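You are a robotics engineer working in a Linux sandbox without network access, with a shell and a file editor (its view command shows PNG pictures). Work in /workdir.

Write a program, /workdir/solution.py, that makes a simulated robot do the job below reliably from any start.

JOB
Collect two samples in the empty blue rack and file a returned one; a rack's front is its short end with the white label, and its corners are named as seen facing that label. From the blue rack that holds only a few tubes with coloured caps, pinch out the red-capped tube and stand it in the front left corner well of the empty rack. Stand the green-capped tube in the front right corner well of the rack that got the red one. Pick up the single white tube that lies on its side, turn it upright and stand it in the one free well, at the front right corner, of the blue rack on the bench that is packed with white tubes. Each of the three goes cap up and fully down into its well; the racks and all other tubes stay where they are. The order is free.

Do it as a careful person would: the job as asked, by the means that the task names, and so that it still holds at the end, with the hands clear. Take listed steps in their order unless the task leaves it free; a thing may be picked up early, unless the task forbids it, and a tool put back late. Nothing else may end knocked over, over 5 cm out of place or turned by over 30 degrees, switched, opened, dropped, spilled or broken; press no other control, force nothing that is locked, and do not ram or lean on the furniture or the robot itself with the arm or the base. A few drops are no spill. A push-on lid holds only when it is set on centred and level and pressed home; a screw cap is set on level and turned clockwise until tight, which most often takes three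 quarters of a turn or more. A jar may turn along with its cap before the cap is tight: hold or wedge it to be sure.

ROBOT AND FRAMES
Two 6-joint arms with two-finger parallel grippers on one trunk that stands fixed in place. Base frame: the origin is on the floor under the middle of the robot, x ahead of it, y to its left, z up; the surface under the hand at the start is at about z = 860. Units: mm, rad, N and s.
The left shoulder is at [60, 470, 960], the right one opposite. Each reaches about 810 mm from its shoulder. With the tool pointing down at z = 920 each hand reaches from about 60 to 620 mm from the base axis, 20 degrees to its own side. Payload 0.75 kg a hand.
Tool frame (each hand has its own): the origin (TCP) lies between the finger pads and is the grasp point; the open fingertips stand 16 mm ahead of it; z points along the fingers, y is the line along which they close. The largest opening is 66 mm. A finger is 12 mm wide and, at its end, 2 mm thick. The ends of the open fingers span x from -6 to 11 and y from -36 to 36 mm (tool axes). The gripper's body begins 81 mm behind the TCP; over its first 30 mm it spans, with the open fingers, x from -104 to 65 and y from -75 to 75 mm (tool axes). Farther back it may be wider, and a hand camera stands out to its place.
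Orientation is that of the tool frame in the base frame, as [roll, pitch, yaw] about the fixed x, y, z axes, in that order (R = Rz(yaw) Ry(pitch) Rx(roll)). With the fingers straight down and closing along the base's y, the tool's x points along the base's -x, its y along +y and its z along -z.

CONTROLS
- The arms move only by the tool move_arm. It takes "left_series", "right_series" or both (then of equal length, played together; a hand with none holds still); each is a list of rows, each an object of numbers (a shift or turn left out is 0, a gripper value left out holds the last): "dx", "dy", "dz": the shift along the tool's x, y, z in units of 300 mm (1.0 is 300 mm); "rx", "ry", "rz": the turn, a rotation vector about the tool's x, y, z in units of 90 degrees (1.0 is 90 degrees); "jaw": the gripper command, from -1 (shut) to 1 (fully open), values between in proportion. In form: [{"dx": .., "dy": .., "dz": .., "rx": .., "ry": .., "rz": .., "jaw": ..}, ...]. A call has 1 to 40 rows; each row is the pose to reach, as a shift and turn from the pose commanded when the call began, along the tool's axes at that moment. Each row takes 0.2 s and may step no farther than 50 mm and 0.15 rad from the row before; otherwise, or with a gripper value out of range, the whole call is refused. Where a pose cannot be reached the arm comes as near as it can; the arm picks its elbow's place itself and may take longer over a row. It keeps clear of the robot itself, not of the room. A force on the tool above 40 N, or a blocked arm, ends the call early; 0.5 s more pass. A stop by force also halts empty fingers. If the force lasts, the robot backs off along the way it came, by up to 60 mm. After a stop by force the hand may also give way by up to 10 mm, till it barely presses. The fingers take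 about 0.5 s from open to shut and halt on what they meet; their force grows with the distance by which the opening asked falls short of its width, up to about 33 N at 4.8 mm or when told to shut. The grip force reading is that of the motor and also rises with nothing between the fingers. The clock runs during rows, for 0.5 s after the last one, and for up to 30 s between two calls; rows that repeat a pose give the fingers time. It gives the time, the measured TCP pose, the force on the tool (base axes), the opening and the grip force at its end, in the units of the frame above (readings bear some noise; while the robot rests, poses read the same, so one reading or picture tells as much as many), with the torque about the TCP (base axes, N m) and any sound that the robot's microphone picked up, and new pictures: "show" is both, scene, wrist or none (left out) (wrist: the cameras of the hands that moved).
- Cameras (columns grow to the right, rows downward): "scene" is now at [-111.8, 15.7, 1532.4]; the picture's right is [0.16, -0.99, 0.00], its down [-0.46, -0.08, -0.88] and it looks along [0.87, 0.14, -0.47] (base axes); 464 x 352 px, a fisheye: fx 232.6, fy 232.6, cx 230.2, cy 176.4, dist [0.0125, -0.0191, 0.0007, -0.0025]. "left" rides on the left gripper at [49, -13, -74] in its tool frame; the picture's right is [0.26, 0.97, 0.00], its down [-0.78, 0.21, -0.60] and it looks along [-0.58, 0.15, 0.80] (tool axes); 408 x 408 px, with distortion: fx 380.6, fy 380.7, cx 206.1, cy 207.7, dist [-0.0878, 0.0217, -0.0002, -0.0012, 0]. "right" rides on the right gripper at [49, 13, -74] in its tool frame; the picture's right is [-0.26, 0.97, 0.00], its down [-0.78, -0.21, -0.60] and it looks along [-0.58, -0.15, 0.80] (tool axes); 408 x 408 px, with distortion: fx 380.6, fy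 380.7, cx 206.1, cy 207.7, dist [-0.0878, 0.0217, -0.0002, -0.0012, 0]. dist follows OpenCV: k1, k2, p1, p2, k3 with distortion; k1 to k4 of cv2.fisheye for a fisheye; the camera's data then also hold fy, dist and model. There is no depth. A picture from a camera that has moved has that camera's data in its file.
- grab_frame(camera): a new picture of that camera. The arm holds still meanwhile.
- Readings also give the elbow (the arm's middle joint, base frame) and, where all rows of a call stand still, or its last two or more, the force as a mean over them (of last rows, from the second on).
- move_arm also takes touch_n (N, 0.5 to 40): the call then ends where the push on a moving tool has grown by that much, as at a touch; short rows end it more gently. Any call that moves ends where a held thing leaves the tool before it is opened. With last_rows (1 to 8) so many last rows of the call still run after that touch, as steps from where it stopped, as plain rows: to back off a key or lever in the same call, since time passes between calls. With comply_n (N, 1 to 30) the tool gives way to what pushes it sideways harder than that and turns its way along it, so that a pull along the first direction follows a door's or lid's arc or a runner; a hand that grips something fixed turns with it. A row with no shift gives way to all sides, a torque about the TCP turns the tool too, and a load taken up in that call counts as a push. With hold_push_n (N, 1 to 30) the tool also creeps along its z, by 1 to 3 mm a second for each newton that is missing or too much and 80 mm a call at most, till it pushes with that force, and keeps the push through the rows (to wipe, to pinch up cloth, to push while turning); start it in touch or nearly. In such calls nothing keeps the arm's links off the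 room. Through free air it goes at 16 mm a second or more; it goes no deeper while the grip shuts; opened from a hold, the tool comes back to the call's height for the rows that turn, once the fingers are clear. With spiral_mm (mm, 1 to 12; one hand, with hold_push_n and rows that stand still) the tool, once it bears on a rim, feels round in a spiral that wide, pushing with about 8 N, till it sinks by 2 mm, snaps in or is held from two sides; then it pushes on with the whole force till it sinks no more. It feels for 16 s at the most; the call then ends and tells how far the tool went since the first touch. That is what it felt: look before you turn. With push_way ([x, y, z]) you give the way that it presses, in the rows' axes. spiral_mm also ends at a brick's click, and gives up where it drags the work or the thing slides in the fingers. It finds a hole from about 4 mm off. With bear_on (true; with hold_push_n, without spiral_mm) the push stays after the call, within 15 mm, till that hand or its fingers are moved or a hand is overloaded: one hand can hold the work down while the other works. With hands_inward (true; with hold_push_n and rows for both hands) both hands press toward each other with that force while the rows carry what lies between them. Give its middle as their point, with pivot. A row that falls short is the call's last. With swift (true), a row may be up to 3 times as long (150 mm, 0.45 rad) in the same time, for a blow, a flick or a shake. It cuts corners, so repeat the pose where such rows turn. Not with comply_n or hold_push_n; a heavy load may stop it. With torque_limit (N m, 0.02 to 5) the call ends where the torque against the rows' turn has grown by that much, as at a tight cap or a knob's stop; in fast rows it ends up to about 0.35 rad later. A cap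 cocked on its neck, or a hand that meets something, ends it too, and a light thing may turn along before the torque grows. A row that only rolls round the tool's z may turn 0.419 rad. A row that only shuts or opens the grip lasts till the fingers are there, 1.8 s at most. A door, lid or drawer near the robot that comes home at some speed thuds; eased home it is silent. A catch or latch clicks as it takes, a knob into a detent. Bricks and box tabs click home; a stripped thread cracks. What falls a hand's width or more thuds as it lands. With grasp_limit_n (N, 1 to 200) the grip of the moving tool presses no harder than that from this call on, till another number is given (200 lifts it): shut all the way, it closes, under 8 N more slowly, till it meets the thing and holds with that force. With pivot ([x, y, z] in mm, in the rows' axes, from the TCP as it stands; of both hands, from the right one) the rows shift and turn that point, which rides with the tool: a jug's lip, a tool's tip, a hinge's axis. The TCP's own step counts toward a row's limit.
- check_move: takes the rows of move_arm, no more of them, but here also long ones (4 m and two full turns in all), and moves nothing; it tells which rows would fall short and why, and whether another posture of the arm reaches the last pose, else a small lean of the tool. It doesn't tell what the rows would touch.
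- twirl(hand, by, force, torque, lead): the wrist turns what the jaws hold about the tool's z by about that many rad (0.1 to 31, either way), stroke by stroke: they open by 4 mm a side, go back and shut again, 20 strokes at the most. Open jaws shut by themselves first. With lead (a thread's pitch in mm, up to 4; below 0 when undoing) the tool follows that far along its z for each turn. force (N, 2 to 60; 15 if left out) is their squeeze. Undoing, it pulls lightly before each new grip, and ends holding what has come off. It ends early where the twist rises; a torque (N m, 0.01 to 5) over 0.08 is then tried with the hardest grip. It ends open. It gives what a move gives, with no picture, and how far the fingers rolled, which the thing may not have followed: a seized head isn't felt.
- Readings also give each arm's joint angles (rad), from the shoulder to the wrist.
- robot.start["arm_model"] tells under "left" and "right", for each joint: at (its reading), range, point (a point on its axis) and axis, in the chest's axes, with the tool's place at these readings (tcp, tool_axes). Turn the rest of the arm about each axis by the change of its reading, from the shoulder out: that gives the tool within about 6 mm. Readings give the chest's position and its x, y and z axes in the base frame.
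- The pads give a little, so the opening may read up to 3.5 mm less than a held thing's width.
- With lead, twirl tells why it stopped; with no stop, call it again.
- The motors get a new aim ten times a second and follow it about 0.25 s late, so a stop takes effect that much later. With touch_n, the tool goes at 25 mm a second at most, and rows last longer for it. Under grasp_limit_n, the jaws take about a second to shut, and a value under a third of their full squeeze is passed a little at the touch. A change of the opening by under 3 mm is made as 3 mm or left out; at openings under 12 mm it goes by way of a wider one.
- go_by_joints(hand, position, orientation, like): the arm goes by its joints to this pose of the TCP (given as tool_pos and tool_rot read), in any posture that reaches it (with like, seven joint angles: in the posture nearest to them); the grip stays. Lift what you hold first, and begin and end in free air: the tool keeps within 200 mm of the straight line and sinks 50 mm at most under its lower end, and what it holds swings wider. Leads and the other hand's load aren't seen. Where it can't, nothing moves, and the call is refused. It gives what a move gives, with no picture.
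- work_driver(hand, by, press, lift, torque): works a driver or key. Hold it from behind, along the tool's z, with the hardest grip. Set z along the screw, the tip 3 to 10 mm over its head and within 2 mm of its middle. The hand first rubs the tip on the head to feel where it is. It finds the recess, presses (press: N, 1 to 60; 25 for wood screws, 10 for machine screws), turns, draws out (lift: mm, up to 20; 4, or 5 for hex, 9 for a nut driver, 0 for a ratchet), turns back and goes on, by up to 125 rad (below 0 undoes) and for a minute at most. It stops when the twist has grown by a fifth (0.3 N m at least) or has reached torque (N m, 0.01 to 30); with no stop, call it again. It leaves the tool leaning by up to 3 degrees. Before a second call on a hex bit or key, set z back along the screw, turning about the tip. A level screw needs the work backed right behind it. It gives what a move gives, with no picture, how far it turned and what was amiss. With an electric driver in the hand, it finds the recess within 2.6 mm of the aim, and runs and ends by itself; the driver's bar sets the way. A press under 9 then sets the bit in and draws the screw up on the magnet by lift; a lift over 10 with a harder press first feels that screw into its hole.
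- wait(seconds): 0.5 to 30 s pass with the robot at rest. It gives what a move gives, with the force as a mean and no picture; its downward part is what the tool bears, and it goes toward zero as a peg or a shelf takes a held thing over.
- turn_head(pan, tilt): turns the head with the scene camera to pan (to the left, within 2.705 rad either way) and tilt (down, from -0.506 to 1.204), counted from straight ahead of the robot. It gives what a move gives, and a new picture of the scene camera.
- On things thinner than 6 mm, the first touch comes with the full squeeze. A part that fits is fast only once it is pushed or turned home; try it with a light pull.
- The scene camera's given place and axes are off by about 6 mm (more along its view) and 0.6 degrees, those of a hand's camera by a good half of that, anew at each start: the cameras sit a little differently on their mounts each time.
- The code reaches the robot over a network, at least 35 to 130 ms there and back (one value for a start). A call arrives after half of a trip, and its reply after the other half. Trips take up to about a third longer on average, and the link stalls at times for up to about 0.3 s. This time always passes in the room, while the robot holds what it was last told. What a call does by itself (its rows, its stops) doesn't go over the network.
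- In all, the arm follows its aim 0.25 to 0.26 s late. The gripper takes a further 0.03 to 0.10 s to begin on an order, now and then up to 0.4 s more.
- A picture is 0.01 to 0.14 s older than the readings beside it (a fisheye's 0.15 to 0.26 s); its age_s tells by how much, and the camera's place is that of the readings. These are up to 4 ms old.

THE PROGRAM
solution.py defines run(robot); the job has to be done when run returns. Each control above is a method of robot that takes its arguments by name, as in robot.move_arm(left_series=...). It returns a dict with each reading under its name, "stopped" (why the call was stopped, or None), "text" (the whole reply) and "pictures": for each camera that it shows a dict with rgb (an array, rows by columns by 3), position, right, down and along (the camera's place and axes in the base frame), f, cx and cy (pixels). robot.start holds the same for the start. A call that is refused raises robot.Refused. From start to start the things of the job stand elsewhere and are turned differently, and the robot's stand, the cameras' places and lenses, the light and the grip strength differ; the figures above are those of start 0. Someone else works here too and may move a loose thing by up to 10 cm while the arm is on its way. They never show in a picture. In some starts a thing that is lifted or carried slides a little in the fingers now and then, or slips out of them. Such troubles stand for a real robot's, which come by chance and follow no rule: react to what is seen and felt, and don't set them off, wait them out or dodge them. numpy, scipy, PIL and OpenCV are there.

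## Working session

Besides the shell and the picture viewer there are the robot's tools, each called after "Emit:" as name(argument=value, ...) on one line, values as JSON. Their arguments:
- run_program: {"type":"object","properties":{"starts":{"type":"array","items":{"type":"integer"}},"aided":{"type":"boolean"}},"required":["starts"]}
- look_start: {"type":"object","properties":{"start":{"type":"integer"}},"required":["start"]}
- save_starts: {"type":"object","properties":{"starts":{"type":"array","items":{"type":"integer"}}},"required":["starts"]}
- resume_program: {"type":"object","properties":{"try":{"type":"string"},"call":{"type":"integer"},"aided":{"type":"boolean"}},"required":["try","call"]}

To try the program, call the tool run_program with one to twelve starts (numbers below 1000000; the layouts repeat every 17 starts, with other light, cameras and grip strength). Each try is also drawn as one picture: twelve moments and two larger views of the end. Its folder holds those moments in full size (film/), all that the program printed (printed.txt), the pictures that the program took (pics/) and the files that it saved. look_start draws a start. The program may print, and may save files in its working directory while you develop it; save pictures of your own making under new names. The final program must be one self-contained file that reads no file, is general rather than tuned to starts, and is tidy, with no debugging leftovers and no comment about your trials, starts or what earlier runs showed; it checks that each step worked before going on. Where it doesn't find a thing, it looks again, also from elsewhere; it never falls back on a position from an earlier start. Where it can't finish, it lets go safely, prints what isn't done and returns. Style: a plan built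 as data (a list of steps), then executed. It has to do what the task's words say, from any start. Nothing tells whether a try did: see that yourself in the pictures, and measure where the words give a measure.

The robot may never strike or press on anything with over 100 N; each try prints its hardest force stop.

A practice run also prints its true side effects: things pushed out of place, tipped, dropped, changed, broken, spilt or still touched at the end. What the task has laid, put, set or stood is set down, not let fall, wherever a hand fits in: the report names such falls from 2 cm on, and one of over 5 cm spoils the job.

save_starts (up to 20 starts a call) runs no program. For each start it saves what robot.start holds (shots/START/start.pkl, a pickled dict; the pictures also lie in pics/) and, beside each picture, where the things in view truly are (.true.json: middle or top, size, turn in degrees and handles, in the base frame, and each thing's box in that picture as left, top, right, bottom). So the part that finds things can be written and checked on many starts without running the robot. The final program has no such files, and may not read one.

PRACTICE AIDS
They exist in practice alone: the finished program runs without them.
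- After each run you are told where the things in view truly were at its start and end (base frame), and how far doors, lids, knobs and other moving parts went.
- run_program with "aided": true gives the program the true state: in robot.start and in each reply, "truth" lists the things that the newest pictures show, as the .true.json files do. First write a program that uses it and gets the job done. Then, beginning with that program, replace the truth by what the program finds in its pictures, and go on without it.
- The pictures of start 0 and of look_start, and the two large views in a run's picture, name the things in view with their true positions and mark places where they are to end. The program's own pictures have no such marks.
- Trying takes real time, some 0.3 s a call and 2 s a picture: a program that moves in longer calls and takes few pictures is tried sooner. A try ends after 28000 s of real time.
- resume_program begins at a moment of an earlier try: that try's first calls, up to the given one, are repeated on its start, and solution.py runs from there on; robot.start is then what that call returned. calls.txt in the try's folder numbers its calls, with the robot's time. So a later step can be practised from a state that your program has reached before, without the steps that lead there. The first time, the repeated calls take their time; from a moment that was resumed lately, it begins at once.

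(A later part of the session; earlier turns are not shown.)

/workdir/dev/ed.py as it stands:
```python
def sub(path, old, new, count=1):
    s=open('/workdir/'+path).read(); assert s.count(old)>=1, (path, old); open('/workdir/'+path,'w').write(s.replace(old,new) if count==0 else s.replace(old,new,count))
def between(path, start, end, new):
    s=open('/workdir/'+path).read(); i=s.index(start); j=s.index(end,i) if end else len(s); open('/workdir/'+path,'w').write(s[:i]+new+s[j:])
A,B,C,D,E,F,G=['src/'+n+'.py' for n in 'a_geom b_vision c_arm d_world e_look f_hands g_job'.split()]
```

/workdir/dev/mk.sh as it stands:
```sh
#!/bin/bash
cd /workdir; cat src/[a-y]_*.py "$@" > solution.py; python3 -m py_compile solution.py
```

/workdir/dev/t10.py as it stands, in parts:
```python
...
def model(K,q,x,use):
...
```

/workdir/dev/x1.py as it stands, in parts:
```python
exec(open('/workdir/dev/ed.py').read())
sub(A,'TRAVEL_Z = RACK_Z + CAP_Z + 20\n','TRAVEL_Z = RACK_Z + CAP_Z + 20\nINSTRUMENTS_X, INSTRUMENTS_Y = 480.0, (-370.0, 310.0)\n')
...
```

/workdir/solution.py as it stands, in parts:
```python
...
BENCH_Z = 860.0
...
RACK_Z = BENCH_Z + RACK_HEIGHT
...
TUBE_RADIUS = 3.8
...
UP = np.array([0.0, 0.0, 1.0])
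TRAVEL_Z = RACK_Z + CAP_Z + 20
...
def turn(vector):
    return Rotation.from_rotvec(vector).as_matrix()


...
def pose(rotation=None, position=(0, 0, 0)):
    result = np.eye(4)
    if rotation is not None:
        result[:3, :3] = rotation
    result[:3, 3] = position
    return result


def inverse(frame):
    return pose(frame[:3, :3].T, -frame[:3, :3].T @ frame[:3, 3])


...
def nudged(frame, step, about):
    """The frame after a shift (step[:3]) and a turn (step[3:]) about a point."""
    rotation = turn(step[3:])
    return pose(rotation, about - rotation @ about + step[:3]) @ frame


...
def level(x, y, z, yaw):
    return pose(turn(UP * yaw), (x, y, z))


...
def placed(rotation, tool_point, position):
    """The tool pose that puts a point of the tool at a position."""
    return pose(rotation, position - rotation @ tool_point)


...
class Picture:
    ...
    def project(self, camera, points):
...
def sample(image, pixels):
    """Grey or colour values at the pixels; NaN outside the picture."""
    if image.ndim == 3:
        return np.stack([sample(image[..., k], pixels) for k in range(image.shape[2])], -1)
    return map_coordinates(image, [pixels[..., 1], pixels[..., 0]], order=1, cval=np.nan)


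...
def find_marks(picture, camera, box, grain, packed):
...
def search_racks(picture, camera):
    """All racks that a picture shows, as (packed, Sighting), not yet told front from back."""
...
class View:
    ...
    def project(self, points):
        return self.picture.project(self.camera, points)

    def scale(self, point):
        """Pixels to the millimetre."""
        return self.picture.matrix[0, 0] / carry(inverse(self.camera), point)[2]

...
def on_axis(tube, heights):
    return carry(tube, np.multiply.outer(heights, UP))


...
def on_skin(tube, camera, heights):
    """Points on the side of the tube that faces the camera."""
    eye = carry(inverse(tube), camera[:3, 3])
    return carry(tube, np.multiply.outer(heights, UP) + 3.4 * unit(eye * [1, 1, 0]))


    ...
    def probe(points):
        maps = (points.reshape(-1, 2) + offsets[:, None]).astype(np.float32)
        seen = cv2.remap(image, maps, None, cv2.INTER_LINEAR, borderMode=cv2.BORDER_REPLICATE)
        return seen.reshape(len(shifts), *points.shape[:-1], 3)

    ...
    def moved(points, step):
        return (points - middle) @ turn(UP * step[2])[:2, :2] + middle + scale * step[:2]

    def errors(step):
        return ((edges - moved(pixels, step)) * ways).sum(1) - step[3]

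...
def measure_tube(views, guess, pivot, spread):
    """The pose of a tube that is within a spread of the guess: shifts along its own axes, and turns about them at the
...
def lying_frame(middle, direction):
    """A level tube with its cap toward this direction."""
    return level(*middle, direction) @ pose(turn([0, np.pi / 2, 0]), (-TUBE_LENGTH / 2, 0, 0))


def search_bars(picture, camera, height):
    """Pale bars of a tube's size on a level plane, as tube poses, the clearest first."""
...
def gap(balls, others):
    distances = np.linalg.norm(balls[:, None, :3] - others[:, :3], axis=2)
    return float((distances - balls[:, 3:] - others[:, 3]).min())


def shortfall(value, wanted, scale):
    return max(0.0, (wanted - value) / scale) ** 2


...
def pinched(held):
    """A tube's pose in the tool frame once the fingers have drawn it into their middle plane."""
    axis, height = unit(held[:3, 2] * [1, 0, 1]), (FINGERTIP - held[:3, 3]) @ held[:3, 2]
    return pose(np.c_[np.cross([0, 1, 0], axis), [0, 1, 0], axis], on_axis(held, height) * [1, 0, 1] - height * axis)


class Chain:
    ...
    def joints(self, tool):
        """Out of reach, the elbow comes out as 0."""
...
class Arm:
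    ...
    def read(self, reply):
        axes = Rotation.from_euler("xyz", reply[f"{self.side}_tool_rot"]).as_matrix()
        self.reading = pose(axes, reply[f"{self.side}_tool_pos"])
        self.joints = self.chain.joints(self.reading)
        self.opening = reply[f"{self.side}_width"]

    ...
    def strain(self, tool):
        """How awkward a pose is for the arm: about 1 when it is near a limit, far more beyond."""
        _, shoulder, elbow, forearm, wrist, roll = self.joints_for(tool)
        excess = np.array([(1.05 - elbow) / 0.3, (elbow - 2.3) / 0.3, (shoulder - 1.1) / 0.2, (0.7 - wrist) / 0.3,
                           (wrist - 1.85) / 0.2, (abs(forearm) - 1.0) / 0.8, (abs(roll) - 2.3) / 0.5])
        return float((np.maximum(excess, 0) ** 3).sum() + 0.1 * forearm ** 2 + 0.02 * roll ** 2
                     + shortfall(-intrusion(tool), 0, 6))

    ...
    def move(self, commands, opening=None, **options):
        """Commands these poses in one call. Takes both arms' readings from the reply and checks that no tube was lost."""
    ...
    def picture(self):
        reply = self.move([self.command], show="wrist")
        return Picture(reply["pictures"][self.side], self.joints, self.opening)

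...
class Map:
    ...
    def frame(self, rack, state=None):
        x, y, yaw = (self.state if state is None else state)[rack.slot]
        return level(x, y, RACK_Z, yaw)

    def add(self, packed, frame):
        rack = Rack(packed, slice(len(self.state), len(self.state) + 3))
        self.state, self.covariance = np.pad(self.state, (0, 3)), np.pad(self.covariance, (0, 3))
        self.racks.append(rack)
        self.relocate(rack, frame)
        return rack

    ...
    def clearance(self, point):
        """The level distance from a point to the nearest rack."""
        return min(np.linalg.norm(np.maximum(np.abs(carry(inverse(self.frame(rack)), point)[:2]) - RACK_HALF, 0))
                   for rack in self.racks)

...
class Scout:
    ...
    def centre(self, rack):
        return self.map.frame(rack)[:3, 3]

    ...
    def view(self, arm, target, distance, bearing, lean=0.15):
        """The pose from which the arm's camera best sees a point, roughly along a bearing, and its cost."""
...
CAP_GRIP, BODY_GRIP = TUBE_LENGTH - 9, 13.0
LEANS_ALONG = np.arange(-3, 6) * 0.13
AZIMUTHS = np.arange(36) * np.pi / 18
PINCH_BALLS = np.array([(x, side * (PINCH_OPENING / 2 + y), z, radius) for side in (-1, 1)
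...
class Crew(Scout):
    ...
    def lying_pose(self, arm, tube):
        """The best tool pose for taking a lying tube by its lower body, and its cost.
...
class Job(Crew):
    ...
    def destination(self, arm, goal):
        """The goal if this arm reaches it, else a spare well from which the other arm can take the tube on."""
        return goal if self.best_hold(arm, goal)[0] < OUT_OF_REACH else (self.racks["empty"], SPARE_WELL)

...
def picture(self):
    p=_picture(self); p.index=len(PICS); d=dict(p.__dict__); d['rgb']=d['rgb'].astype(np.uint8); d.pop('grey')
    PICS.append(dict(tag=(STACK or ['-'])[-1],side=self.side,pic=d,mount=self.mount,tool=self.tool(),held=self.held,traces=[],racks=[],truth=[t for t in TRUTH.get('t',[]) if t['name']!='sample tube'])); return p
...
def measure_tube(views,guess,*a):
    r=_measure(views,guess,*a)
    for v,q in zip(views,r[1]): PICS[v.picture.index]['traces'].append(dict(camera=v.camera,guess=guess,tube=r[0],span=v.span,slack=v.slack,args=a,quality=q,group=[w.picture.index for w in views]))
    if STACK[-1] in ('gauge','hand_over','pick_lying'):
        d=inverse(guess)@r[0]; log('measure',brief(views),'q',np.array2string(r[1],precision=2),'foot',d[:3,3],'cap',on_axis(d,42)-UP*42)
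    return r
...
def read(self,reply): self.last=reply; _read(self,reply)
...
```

```bash
cd /workdir; dev/mk.sh; python3 -m pyflakes solution.py 2>&1 | head; awk 'length>125{c++} length>120{d++} END{print c, d}' solution.py; awk 'length>120{print NR": "length}' solution.py | tr '\n' ' '; python3 - <<'E'
import ast,re,collections
s=open('/workdir/solution.py').read(); t=ast.parse(s)
names=set()
for n in ast.walk(t):
    if isinstance(n,(ast.FunctionDef,ast.ClassDef)): names.add(n.name)
    if isinstance(n,ast.Assign):
        for x in n.targets:
            for y in ast.walk(x):
                if isinstance(y,ast.Name): names.add(y.id)
                if isinstance(y,ast.Attribute): names.add(y.attr)
    if isinstance(n,(ast.Import,ast.ImportFrom)):
        for a in n.names: names.add(a.asname or a.name)
for n in sorted(names):
    if len(re.findall(r'\b'+n+r'\b',s))<2: print('once',n)
# unused locals
for f in ast.walk(t):
    if isinstance(f,ast.FunctionDef):
        st=collections.Counter(); ld=set()
        for y in ast.walk(f):
            if isinstance(y,ast.Name):
                (ld.add(y.id) if isinstance(y.ctx,ast.Load) else st.update([y.id]))
        un=[k for k in list(st)+[a.arg for a in f.args.args] if k not in ld and k not in('_','self')]
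        if un: print(f.name,un)
E
```

```text
python3.13: No module named pyflakes
8 32
528: 122 542: 121 547: 125 640: 126 708: 127 739: 129 757: 126 760: 132 794: 122 800: 122 818: 122 853: 123 892: 122 919: 122 945: 130 1070: 123 1098: 121 1222: 123 1270: 123 1300: 129 1324: 122 1359: 124 1430: 122 1438: 121 1478: 121 1496: 125 1503: 122 1557: 121 1564: 123 1567: 121 1657: 131 1739: 124 once run
```

```bash
cd /workdir; awk 'length>120{print FILENAME":"FNR": "$0}' src/*.py
```

```text
src/b_vision.py:383:         marks, _ = find_marks(sighting.picture, sighting.camera, np.repeat(centre[:2], 2) + [-12, 12, -12, 12], 0.3, True)
src/b_vision.py:397:     """Positive if the picture shows the label at the front or a bare back end, negative if it is the other way round."""
src/b_vision.py:402:     strip, wall = sample(sighting.picture.rgb, sighting.picture.project(sighting.camera, [label, label + [0, -2 * end, 12]]))
src/b_vision.py:495:     seen = probe(pixels[..., None, :] + normals[..., None, :] * view.scale(middle) * np.array([[-2.3], [-0.9], [0.9], [2.3]]))
src/b_vision.py:563:             noise = view.scale(on_axis(tube, np.mean(view.span))) * np.array([view.slack, view.slack + 0.4, 0.3]) + [0, 0, 1.2]
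src/b_vision.py:594:         scores = (0.7 * parts.min(0) + 0.3 * parts.mean(0)) * cv2.erode(valid.astype(np.uint8), np.ones((17, 55)), borderValue=0)
src/b_vision.py:612:         lower, upper = (np.nan_to_num(sample(image, view.project(on_skin(tube, view.camera, np.linspace(low, low + 11, 12)))))
src/b_vision.py:615:         merits.append(2 + quality + np.clip(2 * (lower - upper)[:, 1].mean(), -0.5, 0.5) - np.clip(2 * lower[:, 0].std(), 0.1, 0.6))
src/c_arm.py:31:     """An arm's kinematics. Its joints are waist, shoulder, elbow (0 when straight), forearm roll, wrist and hand roll."""
src/c_arm.py:37:         self.upper, self.fore, self.hand = np.linalg.norm([elbow - shoulder, wrist - elbow, model["tcp"] - wrist], axis=1)
src/c_arm.py:55:         elbow = np.arccos(np.clip((span @ span - self.upper ** 2 - self.fore ** 2) / (2 * self.upper * self.fore), -1, 1))
src/c_arm.py:90:         return self.chain.joints(inverse(nudged(np.eye(4), self.errors[6:], self.chain.shoulder)) @ tool) - self.errors[:6]
src/c_arm.py:129:         """Commands these poses in one call. Takes both arms' readings from the reply and checks that no tube was lost."""
src/c_arm.py:156:         return not any(self.move(commands[first:first + 40], opening)["stopped"] for first in range(0, len(commands), 40))
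src/c_arm.py:182:         count = 8 / pace * max(np.linalg.norm(steps[:, :3], axis=1).max() / 30, np.linalg.norm(steps[:, 3:], axis=1).max() / 0.11)
src/d_world.py:59:         """How far a sighting is from what this state predicts, how that depends on the state, and the sighting's noise."""
src/d_world.py:87:         """Learns from a sighting, whose frame is first turned to agree with the rack's. The rack may have been moved."""
src/e_look.py:111:         return [(packed, sighting, camera @ inverse(sighting.camera)) for packed, sighting in search_racks(picture, camera)
src/e_look.py:159:                     self.racks["packed" if packed else "source" if set(rack.caps.values()) - {"white"} else "empty"] = rack
src/e_look.py:189:         return [bar for support in (BENCH_Z, RACK_Z) for bar in search_bars(view.picture, view.camera, support + TUBE_RADIUS)[:8]
src/e_look.py:213:         return max(fits, key=lambda fit: fit[1])[0], next((name for name in ("red", "green") if name in colours), "white")
src/f_hands.py:11:     """A tube's pose in the tool frame if leaning fingers have taken it from above, with their tips at this height on it."""
src/f_hands.py:82:         for half_turn, twist, lean, bank in product((0, np.pi), (-0.45, 0, 0.45), LEANS_ALONG, np.linspace(-0.3, 0.3, 5)):
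src/f_hands.py:90:             options.append((arm.strain(tool) + 0.3 * half_turn + 4 * twist ** 2 + 3 * (lean - 0.13) ** 2 + 20 * bank ** 2
src/f_hands.py:130:         tools = [placed(turn(UP * yaw) @ turn([0, tilt, 0]) @ turn(UP * roll) @ arm.held[:3, :3].T, point, spot + UP * 3)
src/f_hands.py:148:             return tube @ level(0, 0, 0, values[5]) @ inverse(giver.held), tube @ level(0, 0, 0, values[6]) @ inverse(wanted)
src/f_hands.py:155:             return (giver.strain(giving) + taker.strain(taking) + taker.strain(stand_off) + shortfall(gap(*bulks), 45, 10)
src/f_hands.py:209:         """A view of the held tube's lower part in the rack's frame. frames holds that frame as each hand last saw it."""
src/f_hands.py:216:         """The held tube's pose in the tool frame, by its own camera and the spotter's; None unless both see it clearly."""
src/f_hands.py:219:         tube, qualities = measure_tube(views, tool @ pinched(arm.held), CAP_GRIP + 2, (1.2, 0.5, 3.5, 0.025, 0.12, 0.01))
src/g_job.py:32:                 costs = {arm: self.lying_pose(arm, tube)[0] + 3 * (self.destination(arm.other, goal) != goal) for arm in self.arms}
src/g_job.py:114:     Step("stand the green-capped tube in the same rack's front right well", Job.file_tube, ("green", "empty", FRONT_RIGHT)),
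```

```bash
cd /workdir; cp -r src dev/src_030; python3 - <<'E'
exec(open('dev/ed.py').read())
sub(B,'''        marks, _ = find_marks(sighting.picture, sighting.camera, np.repeat(centre[:2], 2) + [-12, 12, -12, 12], 0.3, True)
''','''        box = np.repeat(centre[:2], 2) + [-12, 12, -12, 12]
        marks, _ = find_marks(sighting.picture, sighting.camera, box, 0.3, True)
''')
sub(B,'Positive if the picture shows the label at the front or a bare back end, negative if it is the other way round.','Positive if the picture shows the label at the front or a bare back end, negative for the opposite.')
sub(B,'''    strip, wall = sample(sighting.picture.rgb, sighting.picture.project(sighting.camera, [label, label + [0, -2 * end, 12]]))
''','''    pixels = sighting.picture.project(sighting.camera, [label, label + [0, -2 * end, 12]])
    strip, wall = sample(sighting.picture.rgb, pixels)
''')
sub(B,'''    seen = probe(pixels[..., None, :] + normals[..., None, :] * view.scale(middle) * np.array([[-2.3], [-0.9], [0.9], [2.3]]))
''','''    outward = view.scale(middle) * np.array([[-2.3], [-0.9], [0.9], [2.3]])
    seen = probe(pixels[..., None, :] + normals[..., None, :] * outward)
''')
sub(B,'''            noise = view.scale(on_axis(tube, np.mean(view.span))) * np.array([view.slack, view.slack + 0.4, 0.3]) + [0, 0, 1.2]
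''','''            scale = view.scale(on_axis(tube, np.mean(view.span)))
            noise = scale * np.array([view.slack, view.slack + 0.4, 0.3]) + [0, 0, 1.2]
''')
sub(B,'''        scores = (0.7 * parts.min(0) + 0.3 * parts.mean(0)) * cv2.erode(valid.astype(np.uint8), np.ones((17, 55)), borderValue=0)
''','''        whole = cv2.erode(valid.astype(np.uint8), np.ones((17, 55)), borderValue=0)
        scores = (0.7 * parts.min(0) + 0.3 * parts.mean(0)) * whole
''')
sub(B,'''        lower, upper = (np.nan_to_num(sample(image, view.project(on_skin(tube, view.camera, np.linspace(low, low + 11, 12)))))
                        for low in (4, 22))
''','''        skin = on_skin(tube, view.camera, np.linspace((4, 22), (15, 33), 12, axis=1))
        lower, upper = np.nan_to_num(sample(image, view.project(skin)))
''')
sub(B,'''        merits.append(2 + quality + np.clip(2 * (lower - upper)[:, 1].mean(), -0.5, 0.5) - np.clip(2 * lower[:, 0].std(), 0.1, 0.6))
''','''        warmer, uneven = (lower - upper)[:, 1].mean(), lower[:, 0].std()
        merits.append(2 + quality + np.clip(2 * warmer, -0.5, 0.5) - np.clip(2 * uneven, 0.1, 0.6))
''')
sub(C,"An arm's kinematics. Its joints are waist, shoulder, elbow (0 when straight), forearm roll, wrist and hand roll.","An arm's kinematics. Its joints: waist, shoulder, elbow (0 when straight), forearm roll, wrist, hand roll.")
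sub(C,'''        self.upper, self.fore, self.hand = np.linalg.norm([elbow - shoulder, wrist - elbow, model["tcp"] - wrist], axis=1)
''','''        links = [elbow - shoulder, wrist - elbow, model["tcp"] - wrist]
        self.upper, self.fore, self.hand = np.linalg.norm(links, axis=1)
''')
sub(C,'''        elbow = np.arccos(np.clip((span @ span - self.upper ** 2 - self.fore ** 2) / (2 * self.upper * self.fore), -1, 1))
''','''        cosine = (span @ span - self.upper ** 2 - self.fore ** 2) / (2 * self.upper * self.fore)
        elbow = np.arccos(np.clip(cosine, -1, 1))
''')
sub(C,'''        return self.chain.joints(inverse(nudged(np.eye(4), self.errors[6:], self.chain.shoulder)) @ tool) - self.errors[:6]
''','''        base = nudged(np.eye(4), self.errors[6:], self.chain.shoulder)
        return self.chain.joints(inverse(base) @ tool) - self.errors[:6]
''')
sub(C,"Commands these poses in one call. Takes both arms' readings from the reply and checks that no tube was lost.","Commands these poses in one call, takes both arms' readings and checks that no tube was lost.")
sub(C,'''        return not any(self.move(commands[first:first + 40], opening)["stopped"] for first in range(0, len(commands), 40))
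''','''        calls = [commands[first:first + 40] for first in range(0, len(commands), 40)]
        return not any(self.move(call, opening)["stopped"] for call in calls)
''')
sub(C,'''        count = 8 / pace * max(np.linalg.norm(steps[:, :3], axis=1).max() / 30, np.linalg.norm(steps[:, 3:], axis=1).max() / 0.11)
''','''        count = 8 / pace * (np.linalg.norm(steps.reshape(-1, 2, 3), axis=2) / [30, 0.11]).max()
''')
sub(D,"How far a sighting is from what this state predicts, how that depends on the state, and the sighting's noise.","How far a sighting is from what this state predicts, how that depends on the state, and its noise.")
sub(D,"Learns from a sighting, whose frame is first turned to agree with the rack's. The rack may have been moved.","Learns from a sighting, first turned to agree with the rack's frame. The rack may have been moved.")
sub(E,'''        return [(packed, sighting, camera @ inverse(sighting.camera)) for packed, sighting in search_racks(picture, camera)
                if sighting.marks >= 20]
''','''        return [(packed, sighting, camera @ inverse(sighting.camera))
                for packed, sighting in search_racks(picture, camera) if sighting.marks >= 20]
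''')
sub(E,'''                    self.racks["packed" if packed else "source" if set(rack.caps.values()) - {"white"} else "empty"] = rack
''','''                    coloured = set(rack.caps.values()) - {"white"}
                    self.racks["packed" if packed else "source" if coloured else "empty"] = rack
''')
sub(E,'''        return [bar for support in (BENCH_Z, RACK_Z) for bar in search_bars(view.picture, view.camera, support + TUBE_RADIUS)[:8]
''','''        return [bar for support in (BENCH_Z, RACK_Z)
                for bar in search_bars(view.picture, view.camera, support + TUBE_RADIUS)[:8]
''')
sub(E,'''        return max(fits, key=lambda fit: fit[1])[0], next((name for name in ("red", "green") if name in colours), "white")
''','''        colour = next((name for name in ("red", "green") if name in colours), "white")
        return max(fits, key=lambda fit: fit[1])[0], colour
''')
sub(F,"A tube's pose in the tool frame if leaning fingers have taken it from above, with their tips at this height on it.","A tube's pose in the tool frame if leaning fingers took it from above, their tips at this height on it.")
sub(F,'''product((0, np.pi), (-0.45, 0, 0.45), LEANS_ALONG, np.linspace(-0.3, 0.3, 5)):''','''product((0, np.pi), TWISTS, LEANS_ALONG, BANKS):''')
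sub(F,'''LEANS_ALONG = np.arange(-3, 6) * 0.13
''','''TWISTS, LEANS_ALONG, BANKS = (-0.45, 0, 0.45), np.arange(-3, 6) * 0.13, np.linspace(-0.3, 0.3, 5)
''')
sub(F,'''            options.append((arm.strain(tool) + 0.3 * half_turn + 4 * twist ** 2 + 3 * (lean - 0.13) ** 2 + 20 * bank ** 2
                            + (shortfall(room, 1, 3) if tube[2, 3] < RACK_Z else 0), tool))
''','''            cost = arm.strain(tool) + 0.3 * half_turn + 4 * twist ** 2 + 3 * (lean - 0.13) ** 2 + 20 * bank ** 2
            options.append((cost + (shortfall(room, 1, 3) if tube[2, 3] < RACK_Z else 0), tool))
''')
sub(F,'''        tools = [placed(turn(UP * yaw) @ turn([0, tilt, 0]) @ turn(UP * roll) @ arm.held[:3, :3].T, point, spot + UP * 3)
                 for yaw, roll in product(AZIMUTHS[::3], AZIMUTHS)]
''','''        rotations = [turn(UP * yaw) @ turn([0, tilt, 0]) @ turn(UP * roll) @ arm.held[:3, :3].T
                     for yaw, roll in product(AZIMUTHS[::3], AZIMUTHS)]
        tools = [placed(rotation, point, spot + UP * 3) for rotation in rotations]
''')
sub(F,'''            return tube @ level(0, 0, 0, values[5]) @ inverse(giver.held), tube @ level(0, 0, 0, values[6]) @ inverse(wanted)
''','''            return [tube @ level(0, 0, 0, roll) @ inverse(held) for roll, held in zip(values[5:], (giver.held, wanted))]
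''')
sub(F,'''            return (giver.strain(giving) + taker.strain(taking) + taker.strain(stand_off) + shortfall(gap(*bulks), 45, 10)
                    + shortfall(lowest, TRAVEL_Z + 10, 10) + shortfall(self.map.clearance(values[:3] * 100), 40, 40)
''','''            return (giver.strain(giving) + taker.strain(taking) + taker.strain(stand_off)
                    + shortfall(gap(*bulks), 45, 10) + shortfall(lowest, TRAVEL_Z + 10, 10)
                    + shortfall(self.map.clearance(values[:3] * 100), 40, 40)
''')
sub(F,"A view of the held tube's lower part in the rack's frame. frames holds that frame as each hand last saw it.","A view of the held tube's lower part in the rack's frame, which frames holds as each hand last saw it.")
sub(F,"The held tube's pose in the tool frame, by its own camera and the spotter's; None unless both see it clearly.","The held tube's pose in the tool frame, by both hands' cameras; None unless both see it clearly.")
sub(F,'''        tube, qualities = measure_tube(views, tool @ pinched(arm.held), CAP_GRIP + 2, (1.2, 0.5, 3.5, 0.025, 0.12, 0.01))
''','''        tube, qualities = measure_tube(views, tool @ pinched(arm.held), CAP_GRIP + 2, PINCH_SPREAD)
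''')
sub(F,'''AZIMUTHS = np''','''PINCH_SPREAD = (1.2, 0.5, 3.5, 0.025, 0.12, 0.01)
AZIMUTHS = np''')
sub(G,'''                costs = {arm: self.lying_pose(arm, tube)[0] + 3 * (self.destination(arm.other, goal) != goal) for arm in self.arms}
''','''                costs = {arm: self.lying_pose(arm, tube)[0] + 3 * (self.destination(arm.other, goal) != goal)
                         for arm in self.arms}
''')
sub(G,"stand the green-capped tube in the same rack's front right well","stand the green-capped tube in that rack's front right well")
E
awk 'length>120{print FILENAME":"FNR": "$0}' src/*.py; dev/mk.sh; wc -l solution.py; python3 - <<'E'
import importlib.util, numpy as np
s=importlib.util.spec_from_file_location('s','/workdir/solution.py'); import sys; m=importlib.util.module_from_spec(s); sys.modules['s']=m; s.loader.exec_module(m)
tube=m.lying_frame([400,0,864],0.3); cam=m.pose(None,(380,10,1000))
a=m.on_skin(tube,cam,np.linspace((4,22),(15,33),12,axis=1)); b=np.array([m.on_skin(tube,cam,np.linspace(l,l+11,12)) for l in (4,22)]); print(a.shape,abs(a-b).max())
E
```

```text
1783 solution.py
(2, 12, 3) 0.0
```

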